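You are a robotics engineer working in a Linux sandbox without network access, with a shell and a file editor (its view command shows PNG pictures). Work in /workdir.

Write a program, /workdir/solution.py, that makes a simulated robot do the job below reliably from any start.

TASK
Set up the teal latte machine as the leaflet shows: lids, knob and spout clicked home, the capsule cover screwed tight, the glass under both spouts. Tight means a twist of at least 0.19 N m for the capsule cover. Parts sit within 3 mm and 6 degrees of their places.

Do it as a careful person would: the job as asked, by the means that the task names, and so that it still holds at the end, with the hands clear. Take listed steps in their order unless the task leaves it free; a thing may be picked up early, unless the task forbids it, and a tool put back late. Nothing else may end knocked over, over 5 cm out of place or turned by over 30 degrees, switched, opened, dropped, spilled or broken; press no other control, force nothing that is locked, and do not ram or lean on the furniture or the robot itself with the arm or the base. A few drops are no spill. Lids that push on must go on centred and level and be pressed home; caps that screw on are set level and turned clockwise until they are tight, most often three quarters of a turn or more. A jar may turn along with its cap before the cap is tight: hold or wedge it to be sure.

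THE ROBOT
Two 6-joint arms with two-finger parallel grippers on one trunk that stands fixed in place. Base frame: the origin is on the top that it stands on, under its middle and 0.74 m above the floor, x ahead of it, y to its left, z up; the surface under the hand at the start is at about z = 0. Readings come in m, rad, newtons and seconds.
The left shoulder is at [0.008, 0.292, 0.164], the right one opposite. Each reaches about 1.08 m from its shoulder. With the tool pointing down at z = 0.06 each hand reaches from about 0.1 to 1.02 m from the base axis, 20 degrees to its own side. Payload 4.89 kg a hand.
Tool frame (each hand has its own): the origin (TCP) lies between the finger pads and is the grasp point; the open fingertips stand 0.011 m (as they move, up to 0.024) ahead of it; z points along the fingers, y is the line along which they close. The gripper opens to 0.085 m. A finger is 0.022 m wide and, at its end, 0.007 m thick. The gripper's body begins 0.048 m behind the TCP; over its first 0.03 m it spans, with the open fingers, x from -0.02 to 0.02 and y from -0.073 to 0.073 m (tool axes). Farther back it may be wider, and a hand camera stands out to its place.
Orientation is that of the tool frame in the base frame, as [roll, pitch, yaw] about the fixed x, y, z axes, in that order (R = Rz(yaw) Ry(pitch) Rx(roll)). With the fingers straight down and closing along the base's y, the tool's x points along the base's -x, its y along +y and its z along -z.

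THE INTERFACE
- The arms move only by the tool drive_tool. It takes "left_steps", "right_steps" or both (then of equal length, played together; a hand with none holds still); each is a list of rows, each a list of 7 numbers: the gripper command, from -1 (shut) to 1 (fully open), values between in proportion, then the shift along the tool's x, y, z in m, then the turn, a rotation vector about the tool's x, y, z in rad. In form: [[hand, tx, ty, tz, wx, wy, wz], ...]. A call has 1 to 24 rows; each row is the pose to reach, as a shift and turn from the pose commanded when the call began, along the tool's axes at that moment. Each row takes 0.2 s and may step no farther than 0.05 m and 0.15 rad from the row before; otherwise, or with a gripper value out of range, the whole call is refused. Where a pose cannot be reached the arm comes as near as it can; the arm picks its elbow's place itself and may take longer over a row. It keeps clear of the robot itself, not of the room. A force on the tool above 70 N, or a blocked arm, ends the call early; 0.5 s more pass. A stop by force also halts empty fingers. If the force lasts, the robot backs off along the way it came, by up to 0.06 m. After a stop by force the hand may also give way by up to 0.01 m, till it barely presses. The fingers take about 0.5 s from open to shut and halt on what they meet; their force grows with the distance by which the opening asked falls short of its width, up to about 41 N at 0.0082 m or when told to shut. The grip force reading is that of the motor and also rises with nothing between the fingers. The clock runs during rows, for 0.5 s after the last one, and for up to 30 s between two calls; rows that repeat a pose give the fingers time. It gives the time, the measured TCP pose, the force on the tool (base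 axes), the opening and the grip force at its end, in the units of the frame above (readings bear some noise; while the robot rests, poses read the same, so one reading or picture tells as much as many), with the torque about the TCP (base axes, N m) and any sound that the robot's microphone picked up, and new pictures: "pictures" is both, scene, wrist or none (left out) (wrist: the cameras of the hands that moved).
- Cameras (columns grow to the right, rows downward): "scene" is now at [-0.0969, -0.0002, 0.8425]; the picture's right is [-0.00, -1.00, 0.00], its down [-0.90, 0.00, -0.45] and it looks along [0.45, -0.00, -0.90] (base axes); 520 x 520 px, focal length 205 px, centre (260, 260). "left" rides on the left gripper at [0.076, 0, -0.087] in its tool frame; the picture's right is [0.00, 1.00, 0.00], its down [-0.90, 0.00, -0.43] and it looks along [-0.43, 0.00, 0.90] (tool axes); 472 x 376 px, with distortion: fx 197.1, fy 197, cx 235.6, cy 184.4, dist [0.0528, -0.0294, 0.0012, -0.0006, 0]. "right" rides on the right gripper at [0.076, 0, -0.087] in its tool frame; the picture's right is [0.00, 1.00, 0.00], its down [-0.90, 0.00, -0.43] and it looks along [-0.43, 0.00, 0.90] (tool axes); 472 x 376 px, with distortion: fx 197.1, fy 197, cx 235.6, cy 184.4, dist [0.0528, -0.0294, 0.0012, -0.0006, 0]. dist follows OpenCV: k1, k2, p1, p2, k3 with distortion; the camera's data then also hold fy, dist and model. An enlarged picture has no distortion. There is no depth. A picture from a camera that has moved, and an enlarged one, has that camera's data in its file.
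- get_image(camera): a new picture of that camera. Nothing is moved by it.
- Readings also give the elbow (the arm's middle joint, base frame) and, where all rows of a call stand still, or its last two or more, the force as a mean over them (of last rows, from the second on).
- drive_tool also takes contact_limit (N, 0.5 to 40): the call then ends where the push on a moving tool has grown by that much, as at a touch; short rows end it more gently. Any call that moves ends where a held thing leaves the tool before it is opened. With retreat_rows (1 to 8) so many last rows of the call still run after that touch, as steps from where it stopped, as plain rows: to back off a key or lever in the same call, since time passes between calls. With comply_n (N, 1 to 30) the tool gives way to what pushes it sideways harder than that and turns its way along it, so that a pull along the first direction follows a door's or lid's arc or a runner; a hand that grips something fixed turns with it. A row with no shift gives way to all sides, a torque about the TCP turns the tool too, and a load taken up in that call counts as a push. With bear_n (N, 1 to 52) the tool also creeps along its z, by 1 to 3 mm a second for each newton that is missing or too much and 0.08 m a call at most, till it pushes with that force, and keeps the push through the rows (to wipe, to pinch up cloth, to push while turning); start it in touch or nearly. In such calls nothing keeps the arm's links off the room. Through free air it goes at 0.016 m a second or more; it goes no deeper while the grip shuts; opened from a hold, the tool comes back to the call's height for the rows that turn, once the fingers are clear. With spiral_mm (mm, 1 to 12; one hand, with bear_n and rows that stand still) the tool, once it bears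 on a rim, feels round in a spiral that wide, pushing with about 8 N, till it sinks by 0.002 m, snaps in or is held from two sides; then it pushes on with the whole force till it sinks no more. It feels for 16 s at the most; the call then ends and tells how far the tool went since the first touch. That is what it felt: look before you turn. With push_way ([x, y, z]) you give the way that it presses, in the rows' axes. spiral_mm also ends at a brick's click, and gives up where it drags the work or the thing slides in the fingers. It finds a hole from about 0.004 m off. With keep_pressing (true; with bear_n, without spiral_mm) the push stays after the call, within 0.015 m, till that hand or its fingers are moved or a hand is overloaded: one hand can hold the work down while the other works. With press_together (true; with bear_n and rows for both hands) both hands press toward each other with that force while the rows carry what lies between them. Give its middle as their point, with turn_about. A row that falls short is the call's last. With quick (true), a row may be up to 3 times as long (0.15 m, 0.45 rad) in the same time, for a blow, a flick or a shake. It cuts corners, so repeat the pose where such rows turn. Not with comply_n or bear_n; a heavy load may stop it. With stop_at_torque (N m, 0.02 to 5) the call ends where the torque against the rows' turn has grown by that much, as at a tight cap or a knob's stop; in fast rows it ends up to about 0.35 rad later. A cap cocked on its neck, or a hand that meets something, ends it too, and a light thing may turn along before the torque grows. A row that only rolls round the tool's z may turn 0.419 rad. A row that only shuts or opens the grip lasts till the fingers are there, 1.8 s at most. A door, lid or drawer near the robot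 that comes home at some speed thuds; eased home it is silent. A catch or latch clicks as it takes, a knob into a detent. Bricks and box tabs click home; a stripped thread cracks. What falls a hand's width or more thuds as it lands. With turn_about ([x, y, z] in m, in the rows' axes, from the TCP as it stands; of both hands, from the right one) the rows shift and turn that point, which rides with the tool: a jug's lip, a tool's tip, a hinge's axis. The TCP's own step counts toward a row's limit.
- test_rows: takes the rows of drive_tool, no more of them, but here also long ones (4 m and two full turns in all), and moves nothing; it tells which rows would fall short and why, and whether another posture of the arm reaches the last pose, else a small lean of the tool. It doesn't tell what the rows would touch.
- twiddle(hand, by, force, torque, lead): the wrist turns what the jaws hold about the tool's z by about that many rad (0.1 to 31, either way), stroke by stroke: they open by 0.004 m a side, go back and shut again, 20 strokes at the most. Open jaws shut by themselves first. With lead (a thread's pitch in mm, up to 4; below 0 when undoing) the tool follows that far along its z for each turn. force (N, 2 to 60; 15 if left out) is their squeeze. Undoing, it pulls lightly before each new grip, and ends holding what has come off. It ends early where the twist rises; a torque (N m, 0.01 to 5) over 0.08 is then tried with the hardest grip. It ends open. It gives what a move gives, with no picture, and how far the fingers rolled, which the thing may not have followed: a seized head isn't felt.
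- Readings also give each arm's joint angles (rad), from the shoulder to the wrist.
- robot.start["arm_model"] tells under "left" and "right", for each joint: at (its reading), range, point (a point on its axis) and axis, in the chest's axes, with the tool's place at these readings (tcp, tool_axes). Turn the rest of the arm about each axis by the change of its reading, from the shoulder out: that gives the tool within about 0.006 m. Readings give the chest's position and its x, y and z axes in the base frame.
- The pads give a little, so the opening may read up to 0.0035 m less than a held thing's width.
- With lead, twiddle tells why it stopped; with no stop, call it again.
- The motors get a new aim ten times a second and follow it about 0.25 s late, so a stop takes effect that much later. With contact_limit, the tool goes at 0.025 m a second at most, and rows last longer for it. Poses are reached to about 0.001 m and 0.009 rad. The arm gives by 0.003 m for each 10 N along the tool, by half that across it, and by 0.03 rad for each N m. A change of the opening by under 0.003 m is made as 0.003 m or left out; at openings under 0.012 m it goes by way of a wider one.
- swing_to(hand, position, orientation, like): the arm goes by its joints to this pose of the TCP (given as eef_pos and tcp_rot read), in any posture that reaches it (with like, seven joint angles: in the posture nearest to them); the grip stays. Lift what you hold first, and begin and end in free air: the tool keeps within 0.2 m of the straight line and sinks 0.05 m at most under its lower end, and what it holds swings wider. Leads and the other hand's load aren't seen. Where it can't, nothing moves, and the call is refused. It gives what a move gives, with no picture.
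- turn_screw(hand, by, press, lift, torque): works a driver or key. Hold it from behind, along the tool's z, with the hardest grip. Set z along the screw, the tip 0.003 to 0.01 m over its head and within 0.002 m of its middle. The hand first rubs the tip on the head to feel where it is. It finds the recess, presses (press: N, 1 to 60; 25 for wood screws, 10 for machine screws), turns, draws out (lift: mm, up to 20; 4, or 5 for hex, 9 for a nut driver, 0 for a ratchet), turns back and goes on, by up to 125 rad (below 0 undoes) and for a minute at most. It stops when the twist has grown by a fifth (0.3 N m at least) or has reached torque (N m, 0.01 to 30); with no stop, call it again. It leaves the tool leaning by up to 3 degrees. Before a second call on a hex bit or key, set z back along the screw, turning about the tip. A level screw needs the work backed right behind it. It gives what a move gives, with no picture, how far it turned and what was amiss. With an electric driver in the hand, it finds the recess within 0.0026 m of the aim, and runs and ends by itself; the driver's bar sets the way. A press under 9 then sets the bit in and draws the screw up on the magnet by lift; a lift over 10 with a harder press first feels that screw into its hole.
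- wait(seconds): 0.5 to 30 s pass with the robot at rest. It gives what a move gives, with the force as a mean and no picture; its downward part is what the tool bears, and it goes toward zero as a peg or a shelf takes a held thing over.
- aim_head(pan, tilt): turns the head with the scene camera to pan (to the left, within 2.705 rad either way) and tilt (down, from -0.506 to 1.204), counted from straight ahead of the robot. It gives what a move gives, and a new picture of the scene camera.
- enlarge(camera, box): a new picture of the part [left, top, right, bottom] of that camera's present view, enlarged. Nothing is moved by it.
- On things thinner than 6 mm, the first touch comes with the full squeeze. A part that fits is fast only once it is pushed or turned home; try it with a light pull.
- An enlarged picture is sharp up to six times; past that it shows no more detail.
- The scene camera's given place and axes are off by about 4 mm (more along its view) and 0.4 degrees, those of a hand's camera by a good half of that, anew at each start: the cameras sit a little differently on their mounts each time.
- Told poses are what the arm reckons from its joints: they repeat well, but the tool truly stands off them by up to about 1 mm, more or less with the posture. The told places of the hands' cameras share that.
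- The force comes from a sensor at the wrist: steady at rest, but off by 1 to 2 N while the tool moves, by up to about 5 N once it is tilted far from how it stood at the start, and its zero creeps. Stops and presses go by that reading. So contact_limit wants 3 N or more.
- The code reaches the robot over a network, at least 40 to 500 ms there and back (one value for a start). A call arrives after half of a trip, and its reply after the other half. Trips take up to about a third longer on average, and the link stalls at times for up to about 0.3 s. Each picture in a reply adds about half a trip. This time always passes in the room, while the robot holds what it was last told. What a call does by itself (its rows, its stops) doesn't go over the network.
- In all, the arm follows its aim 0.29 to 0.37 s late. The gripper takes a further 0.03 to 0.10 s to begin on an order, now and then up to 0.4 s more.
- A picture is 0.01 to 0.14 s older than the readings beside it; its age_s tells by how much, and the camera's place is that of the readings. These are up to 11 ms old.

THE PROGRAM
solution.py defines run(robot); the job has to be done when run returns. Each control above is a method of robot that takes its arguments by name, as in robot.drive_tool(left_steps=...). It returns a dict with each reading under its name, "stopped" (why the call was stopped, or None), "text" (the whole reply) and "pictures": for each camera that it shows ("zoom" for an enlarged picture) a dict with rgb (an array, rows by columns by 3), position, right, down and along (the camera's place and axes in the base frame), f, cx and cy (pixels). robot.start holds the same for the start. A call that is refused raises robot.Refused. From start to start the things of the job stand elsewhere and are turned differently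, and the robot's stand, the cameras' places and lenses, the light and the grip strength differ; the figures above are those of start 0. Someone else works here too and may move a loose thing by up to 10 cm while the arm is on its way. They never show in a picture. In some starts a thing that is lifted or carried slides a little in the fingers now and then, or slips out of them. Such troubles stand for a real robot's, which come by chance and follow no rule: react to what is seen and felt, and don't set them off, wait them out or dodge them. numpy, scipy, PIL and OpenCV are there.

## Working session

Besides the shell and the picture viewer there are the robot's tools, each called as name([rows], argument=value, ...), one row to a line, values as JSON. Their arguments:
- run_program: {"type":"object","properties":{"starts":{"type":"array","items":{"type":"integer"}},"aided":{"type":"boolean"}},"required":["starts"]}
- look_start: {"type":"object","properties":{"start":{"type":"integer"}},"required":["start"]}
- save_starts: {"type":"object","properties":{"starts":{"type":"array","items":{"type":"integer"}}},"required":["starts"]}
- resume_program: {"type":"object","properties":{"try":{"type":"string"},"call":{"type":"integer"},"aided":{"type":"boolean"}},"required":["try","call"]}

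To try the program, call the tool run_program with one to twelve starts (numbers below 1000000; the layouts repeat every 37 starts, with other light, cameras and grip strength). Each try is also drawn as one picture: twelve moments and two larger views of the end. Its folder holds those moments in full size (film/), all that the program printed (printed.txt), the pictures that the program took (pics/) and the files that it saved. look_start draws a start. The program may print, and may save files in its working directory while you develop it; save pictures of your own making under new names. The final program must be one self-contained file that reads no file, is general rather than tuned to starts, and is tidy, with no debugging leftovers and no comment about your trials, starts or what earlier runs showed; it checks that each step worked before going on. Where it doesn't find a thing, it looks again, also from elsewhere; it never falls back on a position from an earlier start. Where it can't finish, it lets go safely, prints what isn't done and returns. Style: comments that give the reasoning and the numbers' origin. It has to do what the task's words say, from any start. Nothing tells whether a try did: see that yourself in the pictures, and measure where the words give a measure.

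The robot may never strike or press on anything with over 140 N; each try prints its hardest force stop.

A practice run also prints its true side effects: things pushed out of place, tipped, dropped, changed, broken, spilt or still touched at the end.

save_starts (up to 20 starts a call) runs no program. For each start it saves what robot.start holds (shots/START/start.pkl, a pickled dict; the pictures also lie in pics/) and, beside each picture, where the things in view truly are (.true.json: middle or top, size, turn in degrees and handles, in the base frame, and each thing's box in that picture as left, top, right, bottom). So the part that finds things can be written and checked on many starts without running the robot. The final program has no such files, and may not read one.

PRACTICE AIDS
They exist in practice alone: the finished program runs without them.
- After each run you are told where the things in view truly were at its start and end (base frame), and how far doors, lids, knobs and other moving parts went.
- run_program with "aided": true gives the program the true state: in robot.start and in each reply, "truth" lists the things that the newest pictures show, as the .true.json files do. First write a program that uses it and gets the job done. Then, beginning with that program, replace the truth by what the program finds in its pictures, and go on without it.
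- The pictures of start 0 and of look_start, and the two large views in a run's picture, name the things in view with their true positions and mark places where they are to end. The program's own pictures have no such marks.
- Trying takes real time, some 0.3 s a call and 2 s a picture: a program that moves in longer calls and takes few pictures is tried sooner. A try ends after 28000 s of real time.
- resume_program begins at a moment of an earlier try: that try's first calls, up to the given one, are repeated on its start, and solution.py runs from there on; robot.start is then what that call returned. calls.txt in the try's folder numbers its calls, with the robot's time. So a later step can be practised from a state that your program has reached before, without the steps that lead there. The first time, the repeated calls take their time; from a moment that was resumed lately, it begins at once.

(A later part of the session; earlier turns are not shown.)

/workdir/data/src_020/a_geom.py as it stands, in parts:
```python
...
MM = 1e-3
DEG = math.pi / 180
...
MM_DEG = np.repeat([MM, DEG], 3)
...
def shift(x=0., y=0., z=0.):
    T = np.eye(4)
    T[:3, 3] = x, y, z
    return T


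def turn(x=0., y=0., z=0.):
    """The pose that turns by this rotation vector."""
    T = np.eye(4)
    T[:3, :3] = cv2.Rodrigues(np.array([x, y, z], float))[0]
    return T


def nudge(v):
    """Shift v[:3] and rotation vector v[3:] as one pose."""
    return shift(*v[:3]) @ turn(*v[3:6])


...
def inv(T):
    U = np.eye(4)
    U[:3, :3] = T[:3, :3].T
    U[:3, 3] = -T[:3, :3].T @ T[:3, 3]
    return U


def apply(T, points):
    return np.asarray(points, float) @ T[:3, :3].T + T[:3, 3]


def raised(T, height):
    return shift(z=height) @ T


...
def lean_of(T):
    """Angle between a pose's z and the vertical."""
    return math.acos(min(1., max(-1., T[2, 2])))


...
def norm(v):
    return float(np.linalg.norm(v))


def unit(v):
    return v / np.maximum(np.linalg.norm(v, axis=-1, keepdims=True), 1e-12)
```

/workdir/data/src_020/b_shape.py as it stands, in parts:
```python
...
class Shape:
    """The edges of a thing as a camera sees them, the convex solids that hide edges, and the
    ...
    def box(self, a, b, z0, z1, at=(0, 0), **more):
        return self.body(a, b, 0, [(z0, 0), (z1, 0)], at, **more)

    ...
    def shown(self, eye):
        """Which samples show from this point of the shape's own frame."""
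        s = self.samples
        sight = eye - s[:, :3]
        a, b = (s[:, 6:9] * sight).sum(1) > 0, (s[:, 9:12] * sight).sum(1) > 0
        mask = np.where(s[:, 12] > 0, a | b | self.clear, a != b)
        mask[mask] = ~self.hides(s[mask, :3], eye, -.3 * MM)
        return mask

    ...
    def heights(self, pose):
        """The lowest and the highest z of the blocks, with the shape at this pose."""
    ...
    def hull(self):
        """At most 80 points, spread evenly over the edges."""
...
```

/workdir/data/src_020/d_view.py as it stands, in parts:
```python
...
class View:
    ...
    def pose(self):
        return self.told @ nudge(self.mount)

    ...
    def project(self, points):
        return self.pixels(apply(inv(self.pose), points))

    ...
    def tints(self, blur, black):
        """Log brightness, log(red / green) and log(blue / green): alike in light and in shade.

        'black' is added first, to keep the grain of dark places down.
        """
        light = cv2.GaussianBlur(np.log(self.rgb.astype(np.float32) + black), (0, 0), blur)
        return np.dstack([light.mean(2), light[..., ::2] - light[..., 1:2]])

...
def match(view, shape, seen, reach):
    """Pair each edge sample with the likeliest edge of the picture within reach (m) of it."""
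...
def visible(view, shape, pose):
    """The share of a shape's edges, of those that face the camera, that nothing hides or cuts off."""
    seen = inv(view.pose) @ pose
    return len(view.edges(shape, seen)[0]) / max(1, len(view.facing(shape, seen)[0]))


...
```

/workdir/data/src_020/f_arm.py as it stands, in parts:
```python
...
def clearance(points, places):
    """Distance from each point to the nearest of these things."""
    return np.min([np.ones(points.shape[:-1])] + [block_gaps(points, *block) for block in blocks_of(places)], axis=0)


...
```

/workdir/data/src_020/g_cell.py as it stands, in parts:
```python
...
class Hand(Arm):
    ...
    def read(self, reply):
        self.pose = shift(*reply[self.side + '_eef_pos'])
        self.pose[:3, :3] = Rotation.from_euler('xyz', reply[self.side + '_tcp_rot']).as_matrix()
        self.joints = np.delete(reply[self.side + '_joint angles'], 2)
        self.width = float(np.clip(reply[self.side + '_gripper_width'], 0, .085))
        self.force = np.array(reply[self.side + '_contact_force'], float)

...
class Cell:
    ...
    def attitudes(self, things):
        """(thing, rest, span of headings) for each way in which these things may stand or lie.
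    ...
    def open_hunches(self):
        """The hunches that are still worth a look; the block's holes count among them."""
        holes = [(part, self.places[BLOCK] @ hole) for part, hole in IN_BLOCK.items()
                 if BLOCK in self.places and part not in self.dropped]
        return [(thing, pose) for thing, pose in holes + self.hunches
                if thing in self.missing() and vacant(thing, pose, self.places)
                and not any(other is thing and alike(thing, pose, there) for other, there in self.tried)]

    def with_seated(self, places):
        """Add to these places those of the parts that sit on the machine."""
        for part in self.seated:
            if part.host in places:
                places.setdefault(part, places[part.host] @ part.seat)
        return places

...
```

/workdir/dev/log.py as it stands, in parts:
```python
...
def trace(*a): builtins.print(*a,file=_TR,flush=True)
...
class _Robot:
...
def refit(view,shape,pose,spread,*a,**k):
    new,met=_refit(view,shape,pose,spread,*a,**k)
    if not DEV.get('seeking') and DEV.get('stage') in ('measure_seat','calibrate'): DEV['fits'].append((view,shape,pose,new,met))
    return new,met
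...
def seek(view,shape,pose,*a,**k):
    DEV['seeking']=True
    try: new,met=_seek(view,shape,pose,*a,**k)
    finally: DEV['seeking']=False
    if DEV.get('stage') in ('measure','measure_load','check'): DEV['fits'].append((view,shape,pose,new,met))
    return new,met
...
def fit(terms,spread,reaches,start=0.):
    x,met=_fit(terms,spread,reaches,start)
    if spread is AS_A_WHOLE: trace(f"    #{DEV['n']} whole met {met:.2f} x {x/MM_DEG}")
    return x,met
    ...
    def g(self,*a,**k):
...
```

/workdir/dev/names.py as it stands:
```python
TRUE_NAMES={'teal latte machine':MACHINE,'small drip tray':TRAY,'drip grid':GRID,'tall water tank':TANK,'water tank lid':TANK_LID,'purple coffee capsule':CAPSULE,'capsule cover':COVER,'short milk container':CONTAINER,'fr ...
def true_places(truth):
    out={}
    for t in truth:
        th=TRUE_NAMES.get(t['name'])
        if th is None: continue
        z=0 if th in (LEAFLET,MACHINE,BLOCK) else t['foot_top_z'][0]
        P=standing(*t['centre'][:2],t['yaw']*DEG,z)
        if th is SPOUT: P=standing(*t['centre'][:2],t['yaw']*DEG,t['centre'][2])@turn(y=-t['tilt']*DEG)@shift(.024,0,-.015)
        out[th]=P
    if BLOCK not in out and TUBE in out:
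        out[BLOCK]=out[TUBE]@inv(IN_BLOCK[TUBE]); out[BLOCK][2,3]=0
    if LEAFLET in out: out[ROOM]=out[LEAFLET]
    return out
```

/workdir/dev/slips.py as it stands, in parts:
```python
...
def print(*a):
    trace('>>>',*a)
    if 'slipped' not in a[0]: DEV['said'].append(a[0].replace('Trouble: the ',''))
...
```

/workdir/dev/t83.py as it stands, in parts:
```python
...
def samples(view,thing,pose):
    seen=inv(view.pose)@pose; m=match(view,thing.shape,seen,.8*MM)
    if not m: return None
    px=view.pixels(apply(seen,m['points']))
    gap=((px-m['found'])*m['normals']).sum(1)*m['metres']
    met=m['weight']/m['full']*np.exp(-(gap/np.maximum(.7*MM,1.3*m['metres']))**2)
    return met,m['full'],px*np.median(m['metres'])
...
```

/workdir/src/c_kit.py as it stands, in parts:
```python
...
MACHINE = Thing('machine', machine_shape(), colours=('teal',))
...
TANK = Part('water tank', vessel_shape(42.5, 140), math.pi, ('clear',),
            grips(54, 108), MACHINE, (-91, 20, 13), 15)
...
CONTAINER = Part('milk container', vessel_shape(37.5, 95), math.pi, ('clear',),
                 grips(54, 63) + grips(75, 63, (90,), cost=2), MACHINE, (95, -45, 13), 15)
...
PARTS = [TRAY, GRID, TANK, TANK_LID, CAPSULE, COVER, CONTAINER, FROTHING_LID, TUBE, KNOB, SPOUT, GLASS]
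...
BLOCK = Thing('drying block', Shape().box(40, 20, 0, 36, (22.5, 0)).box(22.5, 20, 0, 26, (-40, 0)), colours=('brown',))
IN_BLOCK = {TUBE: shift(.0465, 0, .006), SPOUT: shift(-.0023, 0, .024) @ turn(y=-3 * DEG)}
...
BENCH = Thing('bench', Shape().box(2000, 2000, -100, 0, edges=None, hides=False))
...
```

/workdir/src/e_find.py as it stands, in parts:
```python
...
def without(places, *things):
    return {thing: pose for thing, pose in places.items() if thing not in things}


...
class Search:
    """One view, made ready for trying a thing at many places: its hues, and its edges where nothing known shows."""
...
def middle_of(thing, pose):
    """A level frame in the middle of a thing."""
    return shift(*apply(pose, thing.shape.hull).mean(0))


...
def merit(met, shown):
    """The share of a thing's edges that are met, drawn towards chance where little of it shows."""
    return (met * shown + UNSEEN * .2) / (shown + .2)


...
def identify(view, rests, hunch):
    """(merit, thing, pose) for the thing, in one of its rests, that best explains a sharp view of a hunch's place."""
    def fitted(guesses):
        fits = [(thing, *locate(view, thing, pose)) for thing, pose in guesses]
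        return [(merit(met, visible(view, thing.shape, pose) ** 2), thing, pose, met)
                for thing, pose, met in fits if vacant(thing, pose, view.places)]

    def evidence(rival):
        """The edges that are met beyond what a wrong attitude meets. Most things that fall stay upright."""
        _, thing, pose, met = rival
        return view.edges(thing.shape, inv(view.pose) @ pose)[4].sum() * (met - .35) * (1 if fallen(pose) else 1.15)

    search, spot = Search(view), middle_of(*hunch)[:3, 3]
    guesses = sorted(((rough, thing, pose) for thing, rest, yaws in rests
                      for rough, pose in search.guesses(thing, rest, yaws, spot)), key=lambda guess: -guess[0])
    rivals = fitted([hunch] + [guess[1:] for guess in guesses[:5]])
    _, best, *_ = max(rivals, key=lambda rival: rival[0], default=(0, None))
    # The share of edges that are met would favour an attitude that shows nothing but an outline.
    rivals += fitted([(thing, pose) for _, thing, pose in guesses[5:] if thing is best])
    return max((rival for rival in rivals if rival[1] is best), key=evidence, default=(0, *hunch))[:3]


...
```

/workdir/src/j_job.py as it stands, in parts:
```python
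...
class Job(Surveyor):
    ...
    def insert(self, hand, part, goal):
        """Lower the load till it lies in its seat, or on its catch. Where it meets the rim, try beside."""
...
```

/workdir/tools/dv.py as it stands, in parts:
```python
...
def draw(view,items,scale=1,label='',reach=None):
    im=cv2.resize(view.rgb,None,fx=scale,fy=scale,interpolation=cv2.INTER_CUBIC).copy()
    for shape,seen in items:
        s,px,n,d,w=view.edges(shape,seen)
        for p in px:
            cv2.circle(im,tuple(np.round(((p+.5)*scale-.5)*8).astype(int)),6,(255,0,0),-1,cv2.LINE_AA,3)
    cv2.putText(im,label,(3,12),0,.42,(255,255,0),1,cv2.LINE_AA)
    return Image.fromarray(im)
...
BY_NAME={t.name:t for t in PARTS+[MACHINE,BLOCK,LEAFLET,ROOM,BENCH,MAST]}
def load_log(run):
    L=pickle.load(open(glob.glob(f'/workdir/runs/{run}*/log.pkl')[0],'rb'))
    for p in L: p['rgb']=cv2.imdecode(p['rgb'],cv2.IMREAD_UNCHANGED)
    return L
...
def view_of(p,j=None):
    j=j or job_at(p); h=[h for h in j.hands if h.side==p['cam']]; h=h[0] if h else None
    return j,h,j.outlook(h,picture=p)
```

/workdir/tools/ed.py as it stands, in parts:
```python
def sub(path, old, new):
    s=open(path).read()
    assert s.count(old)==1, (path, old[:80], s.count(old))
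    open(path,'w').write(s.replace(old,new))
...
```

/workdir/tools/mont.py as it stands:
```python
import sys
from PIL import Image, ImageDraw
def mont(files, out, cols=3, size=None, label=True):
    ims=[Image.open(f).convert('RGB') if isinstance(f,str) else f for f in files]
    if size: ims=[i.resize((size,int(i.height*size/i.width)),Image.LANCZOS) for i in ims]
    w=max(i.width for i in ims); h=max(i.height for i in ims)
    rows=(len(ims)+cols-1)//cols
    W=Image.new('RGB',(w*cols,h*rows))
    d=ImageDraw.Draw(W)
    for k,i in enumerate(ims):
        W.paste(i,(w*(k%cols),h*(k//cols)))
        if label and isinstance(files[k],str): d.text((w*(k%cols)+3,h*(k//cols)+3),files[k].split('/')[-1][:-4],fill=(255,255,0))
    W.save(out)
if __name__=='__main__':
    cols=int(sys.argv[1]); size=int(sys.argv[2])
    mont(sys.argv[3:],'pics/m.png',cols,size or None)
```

```bash
cd /workdir && cp -r src data/src_024 && python3 - <<'E'
import sys; sys.path.insert(0,'tools')
from ed import sub,span
sub('src/b_shape.py',"a | b | self.clear, a != b","a | b, a != b")
sub('src/e_find.py','''    return max((rival for rival in rivals if rival[1] is best), key=evidence, default=(0, *hunch))[:3]
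''','''    worth, thing, pose = max((rival for rival in rivals if rival[1] is best), key=evidence, default=(0, *hunch))[:3]
    return worth, thing, floor_first(view, thing, pose) if thing in (TANK, CONTAINER) else pose


def floor_first(view, vessel, pose):
    """A vessel's pose, turned end for end if it lies and its floor shows at the other end.

    Both ends have the same outline, but the floor darkens the last 4 mm of the upper wall, by 2 to 20 %.
    Seen aslant, that band is up to 7 mm wide.
    """
    up, half = np.rint(pose[2, :2]), vessel.shape.blocks[0][1][:2]
    wall = [[(*(up + side * up[::-1]) * half, z) for side in np.linspace(-.7, .7, 40)] for z in np.arange(2.5, 9) * MM]

    def band(pose):
        light = cv2.remap(view.tints(.8, 8), np.float32(view.project(apply(pose, wall))), None, cv2.INTER_LINEAR)[..., 0]
        return np.median(light[2:] - light[:-2], axis=1).max()

    other = pose @ shift(z=vessel.height) @ turn(*up * math.pi)
    return other if norm(up) == 1 and band(other) > band(pose) + .015 else pose
''')
sub('src/g_cell.py','''        holes = [(part, self.places[BLOCK] @ hole) for part, hole in IN_BLOCK.items()
                 if BLOCK in self.places and part not in self.dropped]
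''','''        holes = [(part, self.places[BLOCK] @ hole) for part, hole in IN_BLOCK.items() if BLOCK in self.places]
''')
E
cat > dev/v5.py <<'E'
exec(open('/workdir/tools/dv.py').read())
_ff=floor_first
def floor_first(v,t,P):
    Q=_ff(v,t,P); DBG.append(Q is not P); return Q
for run,name,p,P in pickle.load(open('data/lying.pkl','rb')):
    part=BY_NAME[name]; j,h,v=view_of(p); j.dropped={part}; v.places=without(v.places,part)
    F=P@shift(z=part.height)@turn(x=math.pi); res=[]
    for T in (P,F):
        DBG=[]
        w,t,Q=identify(v,j.attitudes([part]),(part,T))
        res.append(f"{w:.2f} {'OK ' if lean_of(inv(P)@Q)<.2 else 'BAD'} flipped={DBG[0]} off {norm((middle_of(part,Q)[:3,3]-p['truth'][[k for k,x in TRUE_NAMES.items() if x is part][0]]['centre'])[:2])*1e3:.1f}")
    print(run,p['n'],res)
E
python3 dev/v5.py; grep -l "identify glass.*lean \(86\|180\)" runs/*/trace.txt
```

```text
024_start55 281 ['0.64 OK  flipped=False off 1.1', '0.57 OK  flipped=True off 1.0']
024_start55 285 ['0.76 OK  flipped=False off 1.0', '0.76 OK  flipped=True off 1.0']
024_start55 288 ['0.70 OK  flipped=False off 0.8', '0.70 OK  flipped=True off 0.8']
024_start59 495 ['0.78 OK  flipped=False off 1.0', '0.77 OK  flipped=True off 1.1']
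024_start59 498 ['0.74 OK  flipped=False off 1.2', '0.74 OK  flipped=True off 1.0']
024_start59 501 ['0.73 OK  flipped=True off 1.4', '0.73 OK  flipped=True off 1.4']
016_start154 277 ['0.77 OK  flipped=False off 0.9', '0.77 OK  flipped=False off 1.2']
016_start154 291 ['0.58 OK  flipped=True off 1.7', '0.58 OK  flipped=True off 1.7']
016_start154 294 ['0.61 OK  flipped=False off 0.8', '0.61 OK  flipped=False off 1.0']
016_start154 297 ['0.55 OK  flipped=False off 0.9', '0.55 OK  flipped=False off 1.0']
016_start157 584 ['0.63 OK  flipped=False off 0.7', '0.63 OK  flipped=False off 0.7']
016_start157 586 ['0.61 OK  flipped=False off 1.1', '0.61 OK  flipped=False off 1.1']
016_start157 590 ['0.71 OK  flipped=False off 1.1', '0.71 OK  flipped=True off 1.1']
016_start157 593 ['0.65 OK  flipped=False off 1.0', '0.65 BAD flipped=False off 1.4']
runs/024_start51/trace.txt
runs/024_start59/trace.txt
```

```bash
cd /workdir && grep -v "review" runs/024_start59/trace.txt | awk '/SPILL glass/{f=1} f' | grep -E "glass" | head -40 | cut -c1-170; grep -l "LAID glass" runs/*/printed.txt; python3 - <<'E'
import glob,re,collections
C=collections.defaultdict(list)
for f in sorted(glob.glob('runs/0[12]*/trace.txt')):
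    if int(f[5:8])<15: continue
    n=0
    for l in open(f):
        if '== put' in l or '== set_down' in l: n=0
        if 'TOUCH' in l and 'drive_tool' in l: n+=1
        m=re.match(r'    (.*): load - goal \[(.*?)\]',l)
        if m and n: C[m[1]].append(n); n=0
for k,v in C.items(): print(k,len(v),sorted(v)[-12:])
E
```

```text
#5106 == SPILL glass put row 3 of 41 at [347.4 514.1 267.4]
#5107 t=8221 == lose glass 
    landed glass from z267 -> [395, 486, 25] foot -14 tilt 86
>>> Trouble: the glass has slipped out of the fingers.
    #5115 identify glass -> 0.12 glass [312.71 508.77  22.36] lean 86 vs truth [-82.29  22.77  36.36] 0.0
        0.51 glass [361.97 505.08  22.36] lean 86 vs truth [-33.03  19.08  36.36] -0.0
        0.51 glass [361.96 505.11  22.36] lean 86 vs truth [-33.04  19.11  36.36] 0.0
    #5124 identify glass -> 0.44 glass [361.7  502.7   22.36] lean 86 vs truth [-33.3   16.7   36.36] 0.0
#5124 t=8254 == go_and_see left glass  
    #5126 identify glass -> 0.41 glass [360.88 502.98  22.36] lean 86 vs truth [-34.12  16.98  36.36] 0.0
        0.43 glass [360.73 503.48  22.36] lean 86 vs truth [-34.27  17.48  36.36] -0.0
        0.39 glass [360.65 502.73  22.36] lean 86 vs truth [-34.35  16.73  36.36] 0.0
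        0.37 glass [361.12 505.32  22.36] lean 86 vs truth [-33.88  19.32  36.36] 0.0
        0.51 glass [363.14 507.98  22.36] lean 86 vs truth [-31.86  21.98  36.36] 0.0
        0.45 glass [359.57 500.74  22.36] lean 86 vs truth [-35.43  14.74  36.36] 0.0
        0.36 glass [427.99 472.93  22.36] lean 86 vs truth [ 32.99 -13.07  36.36] -0.0
        0.32 glass [437.15 464.38  22.36] lean 86 vs truth [ 42.15 -21.62  36.36] -0.0
    #5136 identify glass -> 0.43 glass [359.88 501.64  22.36] lean 86 vs truth [-35.12  15.64  36.36] 0.0
#5136 t=8314 == go_and_see left glass  
    #5138 identify glass -> 0.47 glass [361.98 503.7   22.36] lean 86 vs truth [-33.02  17.7   36.36] 0.0
#5138 t=8325 == take glass [left cost 7.1 tilt 45 w 52]
    #5141 identify glass -> 0.55 glass [361.62 503.28  22.36] lean 86 vs truth [-33.38  17.28  36.36] -0.0
    #5141 measure glass met 0.61 moved [-0.35 -0.39 -0.41] [-0.24 -0.01  0.02] vs truth [-33.37  17.32  35.95] 0.0
    #5141 measure glass met 0.61 moved [ 0.34  3.09 -0.42] [ 1.93 -0.01 -0.14] vs truth [-33.38  17.28  35.94] -0.0
    #5141 measure glass met 0.45 moved [ 0.65  0.16 -0.03] [-0.01 -0.    0.  ] vs truth [-10.19 -56.92  36.33] 0.0
    #5141 measure glass met 0.12 moved [ 0.8  -0.34  0.12] [-0.    0.    0.01] vs truth [14.89 -6.47 90.42] -0.0
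    #5141 measure glass met 0.61 moved [-0.35 -0.39 -0.41] [-0.24 -0.01  0.02] vs truth [-33.37  17.32  35.95] 0.0
    #5144 measure glass met 0.62 moved [-0.42 -0.41 -0.31] [-0.58 -0.02  0.04] vs truth [-33.79  16.91  36.05] 0.0
    #5148 measure_load glass met 0.51 moved [-0.39 -0.9  -1.71] [-0.54 -2.32  0.13] vs truth [-33.91  15.26  34.33] 0.0
#5153 t=8350 == hand_on glass [left cost 7.1 tilt 45 w 52] 
#5153 t=8350 == put glass [left cost 6.5 tilt 45 w 52]
    #5157 measure_load glass met 0.64 moved [ 0.18  0.95 -0.23] [ 0.27  0.07 -0.02] vs truth [-0.46  0.69  1.25] 0.0
    glass: load - goal [0.52 0.32 0.69] F=[0.1 0.3 1.3]
#5167 t=8415 == finish left glass 
    #5168 check glass met 0.70 moved [ 0.51  0.14 -0.34] [-0.04 -0.49 -0.02] vs truth [-0.06 -0.49 -0.53] -0.0
final glass [-0.16 -1.96  0.  ] 0.0
milk container 54 [1, 1, 2, 2, 2, 2, 2, 9, 15, 41, 41, 41]
frothing lid 63 [41, 41, 41, 41, 41, 41, 41, 41, 41, 41, 41, 41]
suction tube 18 [1, 1, 1, 1, 1, 1, 1, 1, 1, 1, 1, 1]
froth knob 43 [1, 1, 1, 1, 1, 1, 1, 1, 2, 2, 3, 6]
capsule 21 [1, 1, 1, 1, 1, 1, 1, 1, 1, 1, 1, 3]
capsule cover 34 [1, 1, 1, 1, 1, 1, 1, 1, 1, 1, 1, 1]
drip tray 32 [1, 1, 1, 1, 1, 1, 1, 1, 1, 1, 1, 2]
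drip grid 32 [1, 1, 1, 1, 1, 1, 2, 2, 2, 2, 4, 4]
water tank 31 [1, 1, 1, 1, 1, 1, 1, 2, 2, 3, 4, 5]
tank lid 44 [41, 41, 41, 41, 41, 41, 41, 41, 41, 41, 41, 41]
milk spout 34 [1, 1, 2, 2, 2, 2, 2, 3, 3, 4, 7, 9]
glass 30 [1, 1, 1, 1, 1, 1, 1, 1, 1, 1, 1, 1]
```

```bash
cd /workdir && python3 - <<'E'
import glob,re,collections
for f in sorted(glob.glob('runs/0[12]*/trace.txt')):
    if int(f[5:8])<15: continue
    n=0
    for l in open(f):
        if '== put' in l or '== set_down' in l: n=0
        if 'TOUCH' in l and 'drive_tool' in l: n+=1
        m=re.match(r'    (.*): load - goal \[(.*?)\]',l)
        if m and n:
            if n>4 and not (n==41 and f[5:8]=='024'): print(f,m[1],n,m[2])
            n=0
E
```

```text
runs/015_start118/trace.txt milk container 9  0.09 -1.87 -0.7 
runs/021_start13/trace.txt milk spout 9  0.57  2.41 -0.99
runs/021_start17/trace.txt milk container 41  1.96 -1.3  18.12
runs/021_start17/trace.txt milk container 41  3.56 -2.54 18.12
runs/021_start17/trace.txt milk container 15 -3.05  0.41  1.06
runs/021_start17/trace.txt milk container 41  2.36 -0.45 18.1 
runs/021_start17/trace.txt froth knob 6 -0.76  1.12  0.4 
runs/021_start21/trace.txt water tank 5 -0.24  0.25 -0.64
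runs/024_start49/trace.txt milk spout 7  1.15 -0.56 -1.31
```

```bash
cd /workdir && cat > dev/v6.py <<'E'
exec(open('/workdir/tools/dv.py').read())
import time
HEAPED=np.array([[3,3,3,3,3,3],[4,4,5,6,6,4]])*MM_DEG
def heaped_rests(part):
    out=[]
    for rest,_ in part.rests+part.falls:
        out.append(raised(rest,.028))
        for lean,way in itertools.product((12,24,36),range(0,360,90)):
            pose=turn(*lean*DEG*np.array([math.cos(way*DEG),math.sin(way*DEG)]))@rest
            out.append(raised(pose,-part.shape.heights(pose)[0]))
    return out
def rummage(view,part,spot,dbg=None):
    bare=copy.copy(view); bare.places={}
    search=Search(bare); others=without(view.places,BENCH,part)
    guesses=[g for rest in heaped_rests(part) for g in search.guesses(part,rest,(0,2*math.pi),spot)]
    def gap(pose): return clearance(apply(pose,part.shape.samples[::4,:3]),others).min()
    guesses=sorted((g for g in guesses if abs(gap(g[1]))<.012),key=lambda g:-g[0])
    out=[]
    for rough,pose in guesses[:6]:
        found,met=seek(view,part.shape,pose,HEAPED,middle_of(part,pose),0)
        out.append((merit(met,visible(view,part.shape,found)**2),rough,found,gap(found)))
    return sorted(out,key=lambda o:-o[0])
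if __name__=='__main__':
  cases=pickle.load(open('data/propped.pkl','rb')); ims=[]
  for run,(name,t,ps) in cases.items():
    part=BY_NAME[name]
    for p in [p for p in ps if p['cam']!='scene'][:8:2]:
        j,h,v=view_of(p); v.places=j.with_seated(without(v.places,part)); t0=time.time()
        R=rummage(v,part,np.array(t['centre'])+(.015,-.012,0))
        print(run,p['n'],f'{time.time()-t0:.0f}s truth tilt',t['tilt'],[f"{w:.2f}/{r:.2f} off {norm(apply(P,(0,0,part.height/2))-t['centre'])*1e3:.0f} lean {lean_of(P)/DEG:.0f} gap {g*1e3:.0f}" for w,r,P,g in R[:3]],flush=True)
        if R: ims.append(draw(v,[(part.shape,inv(v.pose)@R[0][2])],1,f"{p['n']} {R[0][0]:.2f}"))
  mont(ims,'pics/m.png',5,380)
E
python3 dev/v6.py
```

```text
024_start49 250 11s truth tilt 76 ['0.67/0.50 off 9 lean 77 gap -7', '0.67/0.49 off 10 lean 104 gap -8', '0.56/0.48 off 11 lean 123 gap -2']
024_start49 245 11s truth tilt 76 ['0.70/0.54 off 15 lean 77 gap -15', '0.65/0.55 off 1 lean 104 gap -2', '0.64/0.52 off 19 lean 118 gap 1']
024_start49 227 15s truth tilt 76 ['0.69/0.50 off 10 lean 76 gap 0', '0.68/0.47 off 5 lean 75 gap -4', '0.68/0.52 off 13 lean 77 gap 1']
024_start53 549 8s truth tilt 67 ['0.55/0.46 off 9 lean 111 gap -1', '0.55/0.44 off 12 lean 113 gap -1', '0.43/0.42 off 4 lean 67 gap 2']
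024_start53 479 8s truth tilt 67 ['0.53/0.48 off 5 lean 108 gap -2', '0.51/0.49 off 1 lean 114 gap 3', '0.42/0.45 off 2 lean 67 gap 1']
024_start53 553 8s truth tilt 67 ['0.63/0.40 off 3 lean 114 gap 2', '0.63/0.50 off 3 lean 114 gap 2', '0.56/0.43 off 3 lean 66 gap 2']
024_start53 556 8s truth tilt 67 ['0.62/0.54 off 4 lean 113 gap 4', '0.62/0.44 off 4 lean 113 gap 5', '0.51/0.49 off 3 lean 67 gap 3']
020_start232 195 8s truth tilt 68 ['0.71/0.57 off 5 lean 111 gap -2', '0.70/0.58 off 4 lean 112 gap 1', '0.55/0.59 off 5 lean 168 gap -7']
020_start232 110 7s truth tilt 68 ['0.72/0.56 off 4 lean 112 gap 0', '0.71/0.56 off 5 lean 111 gap -1', '0.59/0.53 off 6 lean 137 gap 3']
020_start232 114 7s truth tilt 68 ['0.72/0.56 off 5 lean 112 gap -1', '0.72/0.57 off 5 lean 112 gap -1', '0.60/0.54 off 5 lean 138 gap 2']
020_start232 208 8s truth tilt 68 ['0.71/0.71 off 3 lean 111 gap -0', '0.70/0.60 off 10 lean 85 gap -2', '0.70/0.58 off 10 lean 95 gap -2']
024_start51 590 5s truth tilt 180 ['0.58/0.56 off 24 lean 169 gap -12', '0.58/0.56 off 24 lean 170 gap -11', '0.55/0.53 off 16 lean 157 gap -10']
024_start51 596 5s truth tilt 180 ['0.59/0.58 off 1 lean 179 gap -12', '0.54/0.55 off 26 lean 159 gap -12', '0.52/0.54 off 21 lean 102 gap -8']
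024_start51 661 5s truth tilt 180 ['0.64/0.58 off 1 lean 180 gap -12', '0.59/0.57 off 24 lean 169 gap -12', '0.59/0.63 off 16 lean 102 gap -9']
024_start51 601 5s truth tilt 180 ['0.58/0.57 off 18 lean 80 gap -11', '0.57/0.51 off 5 lean 167 gap -12', '0.55/0.49 off 21 lean 79 gap -10']
024_start54 189 10s truth tilt 0 ['0.81/0.68 off 1 lean 179 gap 0', '0.76/0.61 off 1 lean 0 gap -1', '0.48/0.55 off 23 lean 8 gap -12']
024_start54 246 11s truth tilt 0 ['0.78/0.69 off 2 lean 180 gap 0', '0.75/0.65 off 2 lean 0 gap -0', '0.59/0.50 off 27 lean 170 gap -12']
024_start54 203 11s truth tilt 0 ['0.72/0.56 off 1 lean 179 gap 1', '0.65/0.54 off 1 lean 0 gap -0', '0.48/0.44 off 59 lean 92 gap -12']
024_start54 268 11s truth tilt 0 ['0.73/0.60 off 1 lean 179 gap 1', '0.66/0.55 off 1 lean 0 gap -0', '0.52/0.43 off 35 lean 166 gap -12']
```

View /workdir/pics/m.png

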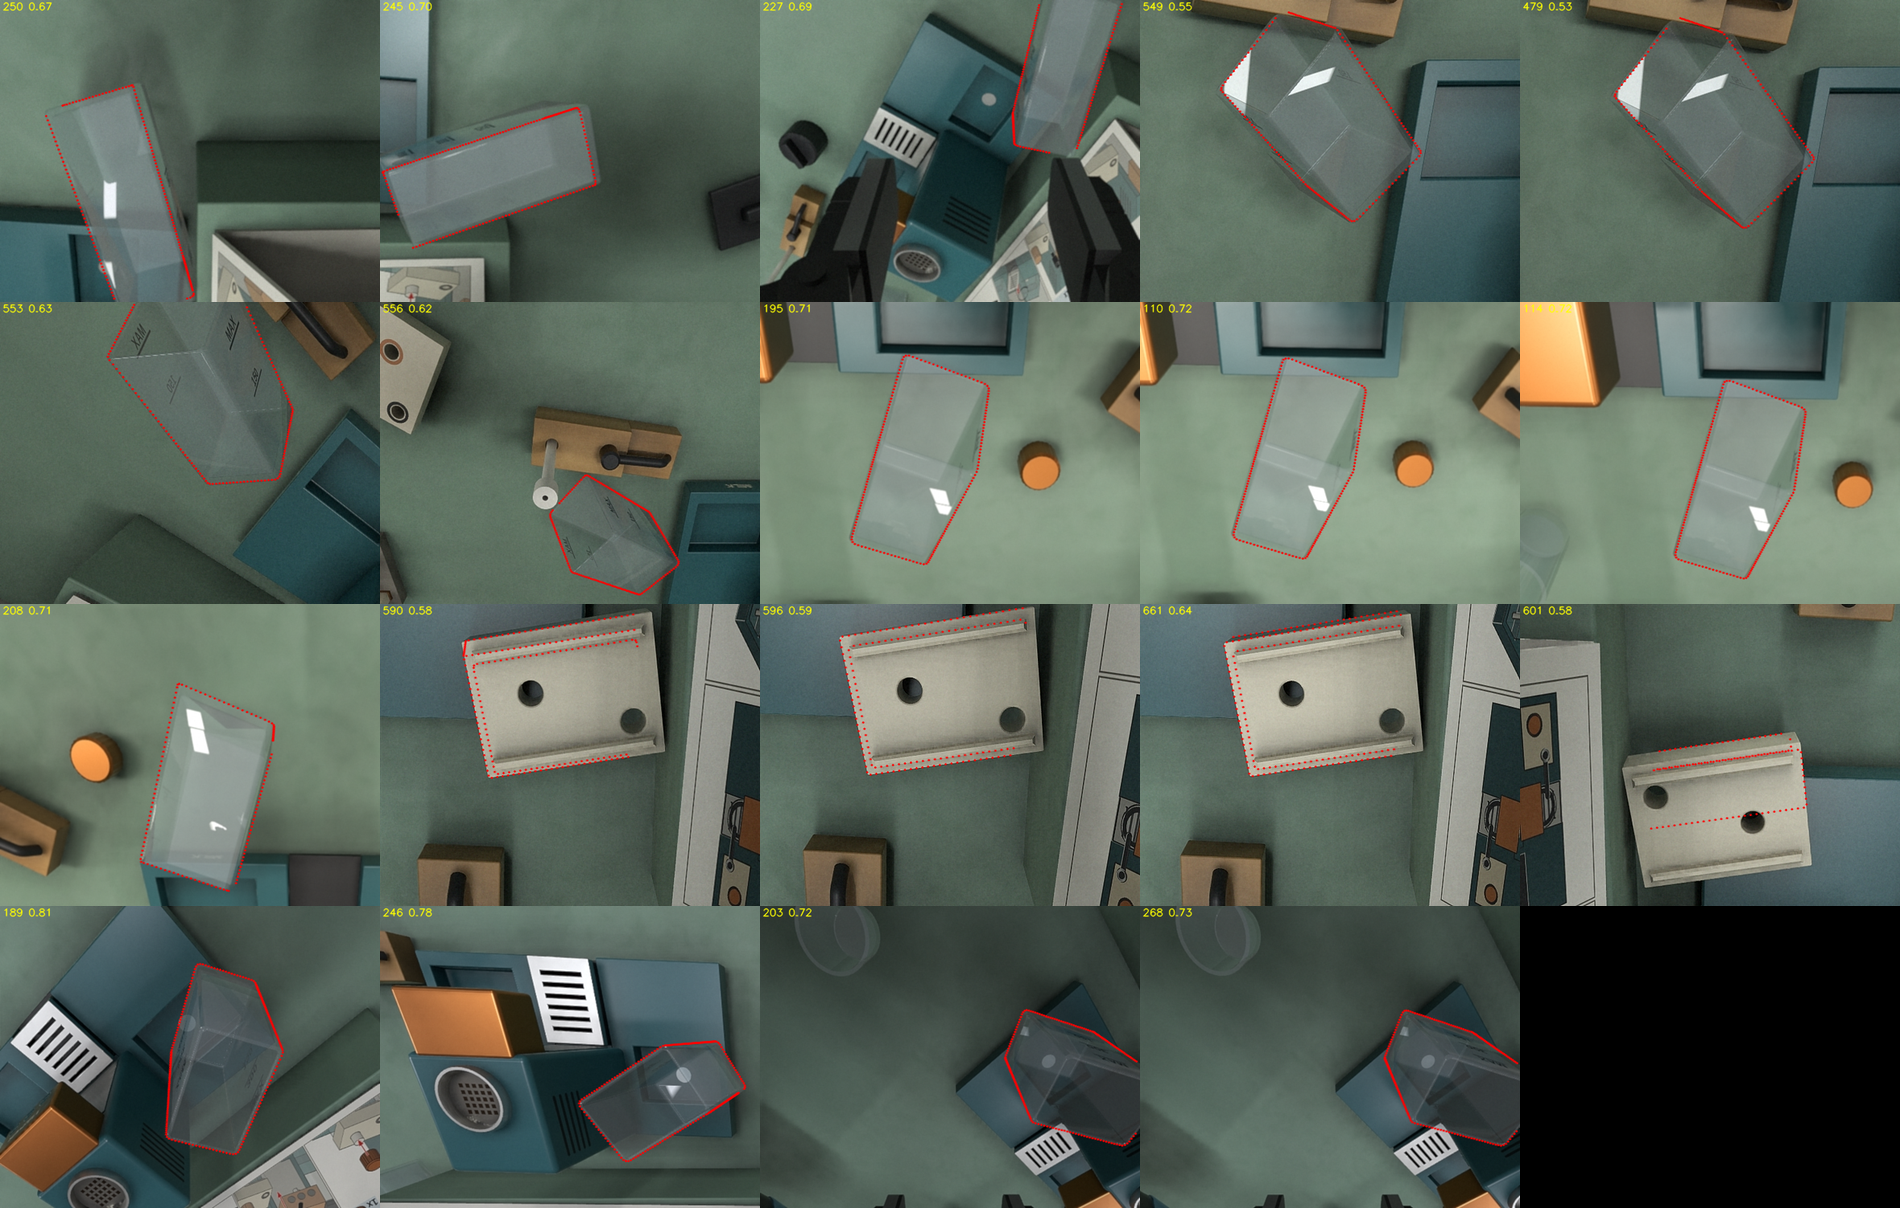

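```bash
cd /workdir && cat > dev/v7.py <<'E'
__name__='x'
exec(open('/workdir/dev/v6.py').read())
rng=np.random.default_rng(int(sys.argv[1])); ims=[]
for run in sys.argv[2:]:
    L=load_log(run); 
    C=[p for p in L if p['cam']!='scene' and p['stage']=='go_and_see' and p['n']<26 and 'machine' in p['places']][:3]
    full=[p for p in L if len(p['places'])>=17][0]
    for part in PARTS:
        p=C[rng.integers(len(C))]
        q=dict(p,places=full['places'],hands={s:dict(p['hands'][s],mount=full['hands'][s]['mount']) for s in p['hands']})
        j,h,v=view_of(q); v.places=without(v.places,part); t0=time.time()
        spot=apply(j.places[MACHINE],(rng.choice([-1,1])*rng.uniform(.06,.16),rng.uniform(-.1,.08),.04))
        R=rummage(v,part,spot)
        print(run,p['n'],part.name,f'{time.time()-t0:.0f}s',[f"{w:.2f}/{r:.2f} lean {lean_of(P)/DEG:.0f} gap {g*1e3:.0f}" for w,r,P,g in R[:2]],flush=True)
        if R: ims.append(draw(v,[(part.shape,inv(v.pose)@R[0][2])],1,f"{part.name} {R[0][0]:.2f}"))
    del L
mont(ims,f'pics/m{sys.argv[1]}.png',6,320)
E
(python3 dev/v7.py 1 021_start12 > /tmp/a.txt &) ; python3 dev/v7.py 2 021_start15; sleep 20; cat /tmp/a.txt
```

```text
021_start15 15 drip tray 3s ['0.25/0.61 lean 180 gap 0', '0.25/0.61 lean 168 gap -12']
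021_start15 12 drip grid 3s ['0.57/0.54 lean 1 gap -7', '0.55/0.52 lean 169 gap -6']
021_start15 15 water tank 11s ['0.47/0.49 lean 100 gap -12', '0.47/0.52 lean 100 gap -12']
021_start15 10 tank lid 4s ['0.63/0.63 lean 63 gap -7', '0.60/0.49 lean 3 gap -8']
021_start15 15 capsule 1s ['0.39/0.42 lean 36 gap -12', '0.39/0.42 lean 36 gap -12']
021_start15 10 capsule cover 4s ['0.38/0.38 lean 116 gap -8', '0.37/0.38 lean 116 gap -9']
021_start15 12 milk container 6s ['0.71/0.49 lean 171 gap 5', '0.64/0.61 lean 89 gap -8']
021_start15 12 frothing lid 5s ['0.25/0.48 lean 168 gap -10', '0.25/0.50 lean 156 gap -9']
021_start15 15 suction tube 3s ['0.48/0.52 lean 84 gap 1', '0.48/0.53 lean 85 gap 0']
021_start15 12 froth knob 2s ['0.59/0.55 lean 85 gap -12', '0.58/0.55 lean 87 gap -11']
021_start15 15 milk spout 2s ['0.31/0.40 lean 156 gap -2', '0.29/0.39 lean 167 gap -6']
021_start15 12 glass 3s ['0.40/0.25 lean 174 gap -5', '0.31/0.44 lean 88 gap -3']
021_start12 12 drip tray 4s ['0.55/0.34 lean 102 gap -11', '0.52/0.39 lean 90 gap -0']
021_start12 15 drip grid 3s ['0.54/0.58 lean 171 gap -0', '0.52/0.51 lean 18 gap -12']
021_start12 10 water tank 11s ['0.70/0.65 lean 86 gap -18', '0.60/0.48 lean 97 gap -12']
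021_start12 10 tank lid 4s ['0.47/0.41 lean 74 gap -3', '0.42/0.41 lean 78 gap -9']
021_start12 15 capsule 2s ['0.47/0.37 lean 36 gap -12', '0.40/0.33 lean 113 gap -1']
021_start12 10 capsule cover 4s ['0.41/0.35 lean 109 gap -2', '0.36/0.30 lean 101 gap -12']
021_start12 15 milk container 5s ['0.25/0.53 lean 156 gap -12', '0.25/0.53 lean 90 gap -12']
021_start12 10 frothing lid 6s ['0.63/0.55 lean 65 gap -12', '0.57/0.54 lean 59 gap -12']
021_start12 15 suction tube 3s ['0.56/0.56 lean 82 gap -8', '0.52/0.48 lean 81 gap -12']
021_start12 15 froth knob 1s ['0.25/0.63 lean 90 gap -12', '0.25/0.61 lean 90 gap -12']
021_start12 12 milk spout 2s ['0.25/0.46 lean 168 gap 0', '0.25/0.42 lean 90 gap 0']
021_start12 12 glass 2s ['0.25/0.66 lean 144 gap -12', '0.25/0.66 lean 144 gap -12']
```

```bash
cd /workdir && cat > dev/v8.py <<'E'
__name__='x'
exec(open('/workdir/dev/v6.py').read())
def heaps(view,part,spot):
    bare=copy.copy(view); bare.places={}
    search=Search(bare); others=without(view.places,BENCH,part)
    guesses=[g for rest in heaped_rests(part) for g in search.guesses(part,rest,(0,2*math.pi),spot)]
    guesses=sorted((g for g in guesses if abs(gap(part,g[1],others))<.011),key=lambda g:-g[0])
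    return [seek(view,part.shape,pose,HEAPED,middle_of(part,pose),0) for _,pose in guesses[:8]]
def gap(part,pose,others): return clearance(apply(pose,np.vstack([part.shape.samples[::4,:3],part.shape.hull*.7+.3*part.shape.hull.mean(0)])),others).min()
def joint(views,part,pose):
    out=[]
    ray=unit(pose[:3,3]-views[0].pose[:3,3])
    for d in (-.012,0,.012):
        P=shift(*d*ray)@pose; about=middle_of(part,P); rest=inv(about)@P
        x,met=fit([(v,part.shape,lambda x,v=v: inv(v.pose)@about@nudge(x)@rest) for v in views],HEAPED[1],(6,4,3,2,1.2,.8,.8))
        Q=about@nudge(x)@rest
        mets=[refit(v,part.shape,Q,HEAPED[0]/6,(1,.8),about)[1] for v in views]
        out.append((min(merit(m,visible(v,part.shape,Q)**2) for m,v in zip(mets,views)),met,Q))
    return max(out,key=lambda o:o[0])
def report(views,part,spot,t=None):
    t0=time.time(); R=sorted((joint(views,part,P) for P,m in heaps(views[0],part,spot)),key=lambda o:-o[0])
    others=without(views[0].places,BENCH,part)
    print(part.name,f'{time.time()-t0:.0f}s',[f"{w:.2f}/{m:.2f} lean {lean_of(P)/DEG:.0f} gap {gap(part,P,others)*1e3:.0f} low {part.shape.heights(P)[0]*1e3:.0f}"+(f" off {norm(apply(P,(0,0,part.height/2))-t['centre'])*1e3:.0f}" if t else '') for w,m,P in R[:3]],flush=True)
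def apart(a,b,c): return math.acos(min(1,unit(a.pose[:3,3]-c)@unit(b.pose[:3,3]-c)))/DEG
if sys.argv[1]=='pos':
  for run,(name,t,ps) in pickle.load(open('data/propped.pkl','rb')).items():
    part=BY_NAME[name]; V=[]
    for p in ps:
        j,h,v=view_of(p); v.places=j.with_seated(without(v.places,part)); v.n=p['n']; v.cam=p['cam']; V.append(v)
    c=np.array(t['centre'])
    for a in [v for v in V if v.cam!='scene'][:8:3]:
        b=max(V,key=lambda b:min(apart(a,b,c),35)*visible(b,Shape().box(30,30,-30,30),shift(*c))+b.f/norm(b.pose[:3,3]-c)/200)
        print(run,a.n,b.n,b.cam,f'apart {apart(a,b,c):.0f} tilt',t['tilt'],end=' '); report([a,b],part,c+(.015,-.012,0),t)
else:
  rng=np.random.default_rng(1)
  for run in sys.argv[2:]:
    L=load_log(run)
    C=[p for p in L if p['cam']!='scene' and p['stage']=='go_and_see' and p['n']<26 and 'machine' in p['places']][:3]
    full=[p for p in L if len(p['places'])>=17][0]
    for part in PARTS:
        V=[]
        for k in rng.permutation(3)[:2]:
            p=C[k]; j,h,v=view_of(dict(p,places=full['places'],hands={s:dict(p['hands'][s],mount=full['hands'][s]['mount']) for s in p['hands']})); v.places=without(v.places,part); V.append(v)
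        spot=apply(j.places[MACHINE],(rng.choice([-1,1])*rng.uniform(.06,.16),rng.uniform(-.1,.08),.04))
        print(run,end=' '); report(V,part,spot)
    del L
E
(python3 dev/v8.py pos > /tmp/a.txt 2>&1 &) ; python3 dev/v8.py neg 021_start15 021_start12; sleep 45; cat /tmp/a.txt
```

```text
021_start15 drip tray 5s ['0.46/0.67 lean 177 gap 1 low 26', '0.45/0.68 lean 176 gap 0 low 24', '0.41/0.57 lean 145 gap 0 low 11']
021_start15 drip grid 5s ['0.30/0.34 lean 108 gap -2 low 2', '0.28/0.35 lean 16 gap 1 low 10', '0.28/0.29 lean 123 gap -6 low -23']
021_start15 water tank 12s ['0.44/0.66 lean 90 gap -0 low 25', '0.23/0.49 lean 109 gap -1 low 14', '0.21/0.46 lean 155 gap -1 low -2']
021_start15 tank lid 5s ['0.28/0.35 lean 127 gap 1 low -14', '0.26/0.34 lean 82 gap 5 low -6', '0.23/0.36 lean 59 gap 0 low 25']
021_start15 capsule 2s ['0.23/0.29 lean 175 gap -5 low 22', '0.20/0.25 lean 2 gap 10 low 38', '0.17/0.35 lean 101 gap 1 low 28']
021_start15 capsule cover 5s ['0.25/0.27 lean 108 gap -9 low -15', '0.24/0.24 lean 112 gap -9 low -14', '0.23/0.25 lean 108 gap -9 low -15']
021_start15 milk container 5s []
021_start15 frothing lid 5s ['0.25/0.45 lean 178 gap -6 low 21', '0.25/0.22 lean 92 gap -9 low 36', '0.24/0.16 lean 95 gap -9 low 23']
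021_start15 suction tube 2s ['0.31/0.30 lean 89 gap -8 low -1', '0.31/0.33 lean 90 gap -12 low 10', '0.30/0.35 lean 86 gap -12 low 13']
021_start15 froth knob 1s ['0.25/0.29 lean 84 gap 1 low 18']
021_start15 milk spout 4s ['0.31/0.37 lean 163 gap -12 low 12', '0.30/0.31 lean 93 gap -12 low 12', '0.28/0.32 lean 131 gap -12 low -10']
021_start15 glass 3s ['0.24/0.33 lean 85 gap -12 low -3', '0.13/0.32 lean 172 gap -12 low 16', '0.11/0.12 lean 2 gap 7 low 35']
021_start12 drip tray 4s ['0.36/0.54 lean 175 gap -12 low 15', '0.31/0.35 lean 8 gap -12 low 15', '0.21/0.42 lean 81 gap 15 low 43']
021_start12 drip grid 5s ['0.35/0.43 lean 85 gap -11 low -16', '0.32/0.35 lean 171 gap -7 low 19', '0.31/0.36 lean 15 gap 0 low 15']
021_start12 water tank 15s ['0.27/0.29 lean 86 gap -12 low 14', '0.18/0.21 lean 3 gap -4 low 37']
021_start12 tank lid 7s ['0.25/0.37 lean 135 gap -5 low -4', '0.23/0.47 lean 40 gap -12 low -22', '0.20/0.32 lean 152 gap -12 low 11']
021_start12 capsule 2s ['0.39/0.50 lean 99 gap 8 low 36', '0.22/0.29 lean 169 gap -12 low 14', '0.16/0.21 lean 6 gap -8 low 18']
021_start12 capsule cover 6s ['0.25/0.36 lean 88 gap -12 low 9', '0.25/0.51 lean 93 gap 2 low 30', '0.25/0.45 lean 90 gap -8 low 20']
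021_start12 milk container 8s ['0.24/0.58 lean 91 gap -1 low 27', '0.23/0.33 lean 88 gap 4 low 32', '0.23/0.67 lean 176 gap 10 low 38']
021_start12 frothing lid 9s ['0.37/0.42 lean 164 gap -12 low 1', '0.36/0.44 lean 112 gap 10 low 37', '0.31/0.36 lean 87 gap 10 low 38']
021_start12 suction tube 2s ['0.22/0.18 lean 70 gap -9 low 17']
021_start12 froth knob 2s ['0.18/0.19 lean 168 gap -12 low 13', '0.14/0.17 lean 4 gap -10 low 17', '0.14/0.19 lean 90 gap 15 low 42']
021_start12 milk spout 6s ['0.33/0.36 lean 162 gap -3 low 9', '0.30/0.34 lean 152 gap -1 low 17', '0.29/0.35 lean 161 gap -2 low 12']
021_start12 glass 3s ['0.20/0.37 lean 87 gap -6 low 18', '0.18/0.22 lean 168 gap 0 low 28', '0.15/0.09 lean 1 gap -11 low 17']
024_start49 250 244 scene apart 60 tilt 76 water tank 13s ['0.60/0.83 lean 104 gap -1 low 0 off 1', '0.58/0.67 lean 76 gap -1 low 0 off 1', '0.28/0.36 lean 87 gap -1 low 22 off 16']
024_start49 236 244 scene apart 43 tilt 76 water tank 12s ['0.60/0.84 lean 104 gap -2 low -0 off 1', '0.60/0.71 lean 76 gap -2 low -1 off 2', '0.60/0.71 lean 76 gap -2 low -1 off 2']
024_start53 549 553 right apart 37 tilt 67 milk container 7s ['0.53/0.59 lean 113 gap 2 low -1 off 1', '0.53/0.59 lean 113 gap 2 low -1 off 1', '0.34/0.46 lean 66 gap 3 low -1 off 1']
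024_start53 478 553 right apart 37 tilt 67 milk container 7s ['0.35/0.40 lean 152 gap -2 low -15 off 8', '0.35/0.40 lean 159 gap -3 low -10 off 9', '0.33/0.40 lean 112 gap 2 low -1 off 3']
024_start53 556 549 right apart 36 tilt 67 milk container 8s ['0.48/0.55 lean 113 gap 2 low -1 off 1', '0.48/0.55 lean 113 gap 2 low -1 off 1', '0.40/0.44 lean 67 gap 3 low -1 off 1']
020_start232 195 208 right apart 42 tilt 68 milk container 7s ['0.55/0.65 lean 108 gap -2 low -2 off 3', '0.55/0.64 lean 108 gap -2 low -2 off 3', '0.49/0.57 lean 166 gap -7 low -3 off 4']
020_start232 191 208 right apart 42 tilt 68 milk container 9s ['0.56/0.65 lean 108 gap -2 low -2 off 3', '0.51/0.58 lean 166 gap -7 low -4 off 4', '0.51/0.58 lean 166 gap -7 low -4 off 4']
020_start232 208 195 right apart 42 tilt 68 milk container 10s ['0.55/0.65 lean 108 gap -3 low -2 off 4', '0.54/0.63 lean 107 gap -2 low -0 off 3', '0.46/0.54 lean 69 gap 3 low 1 off 2']
024_start51 590 585 scene apart 36 tilt 180 frothing lid 9s ['0.39/0.48 lean 103 gap -5 low -6 off 19', '0.38/0.35 lean 102 gap -8 low -13 off 23', '0.33/0.32 lean 60 gap -7 low 16 off 12']
024_start51 663 585 scene apart 36 tilt 180 frothing lid 8s ['0.48/0.67 lean 179 gap -12 low 28 off 1', '0.41/0.47 lean 128 gap -11 low -8 off 12', '0.40/0.49 lean 104 gap -7 low -2 off 18']
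024_start51 601 680 right apart 35 tilt 180 frothing lid 9s ['0.36/0.44 lean 12 gap -12 low 15 off 8', '0.30/0.43 lean 80 gap -12 low -10 off 26', '0.30/0.35 lean 90 gap -3 low 24 off 24']
024_start54 189 198 scene apart 28 tilt 0 water tank 17s ['0.66/0.77 lean 180 gap -0 low 28 off 1', '0.63/0.79 lean 0 gap -0 low 27 off 1', '0.43/0.50 lean 11 gap -9 low 18 off 14']
024_start54 201 198 scene apart 47 tilt 0 water tank 16s ['0.66/0.76 lean 179 gap -0 low 28 off 1', '0.63/0.75 lean 0 gap -0 low 28 off 1', '0.20/0.31 lean 170 gap -16 low -11 off 54']
024_start54 268 198 scene apart 51 tilt 0 water tank 17s ['0.63/0.70 lean 0 gap -0 low 27 off 1', '0.56/0.68 lean 180 gap -0 low 27 off 1', '0.22/0.32 lean 169 gap -13 low -9 off 49']
```

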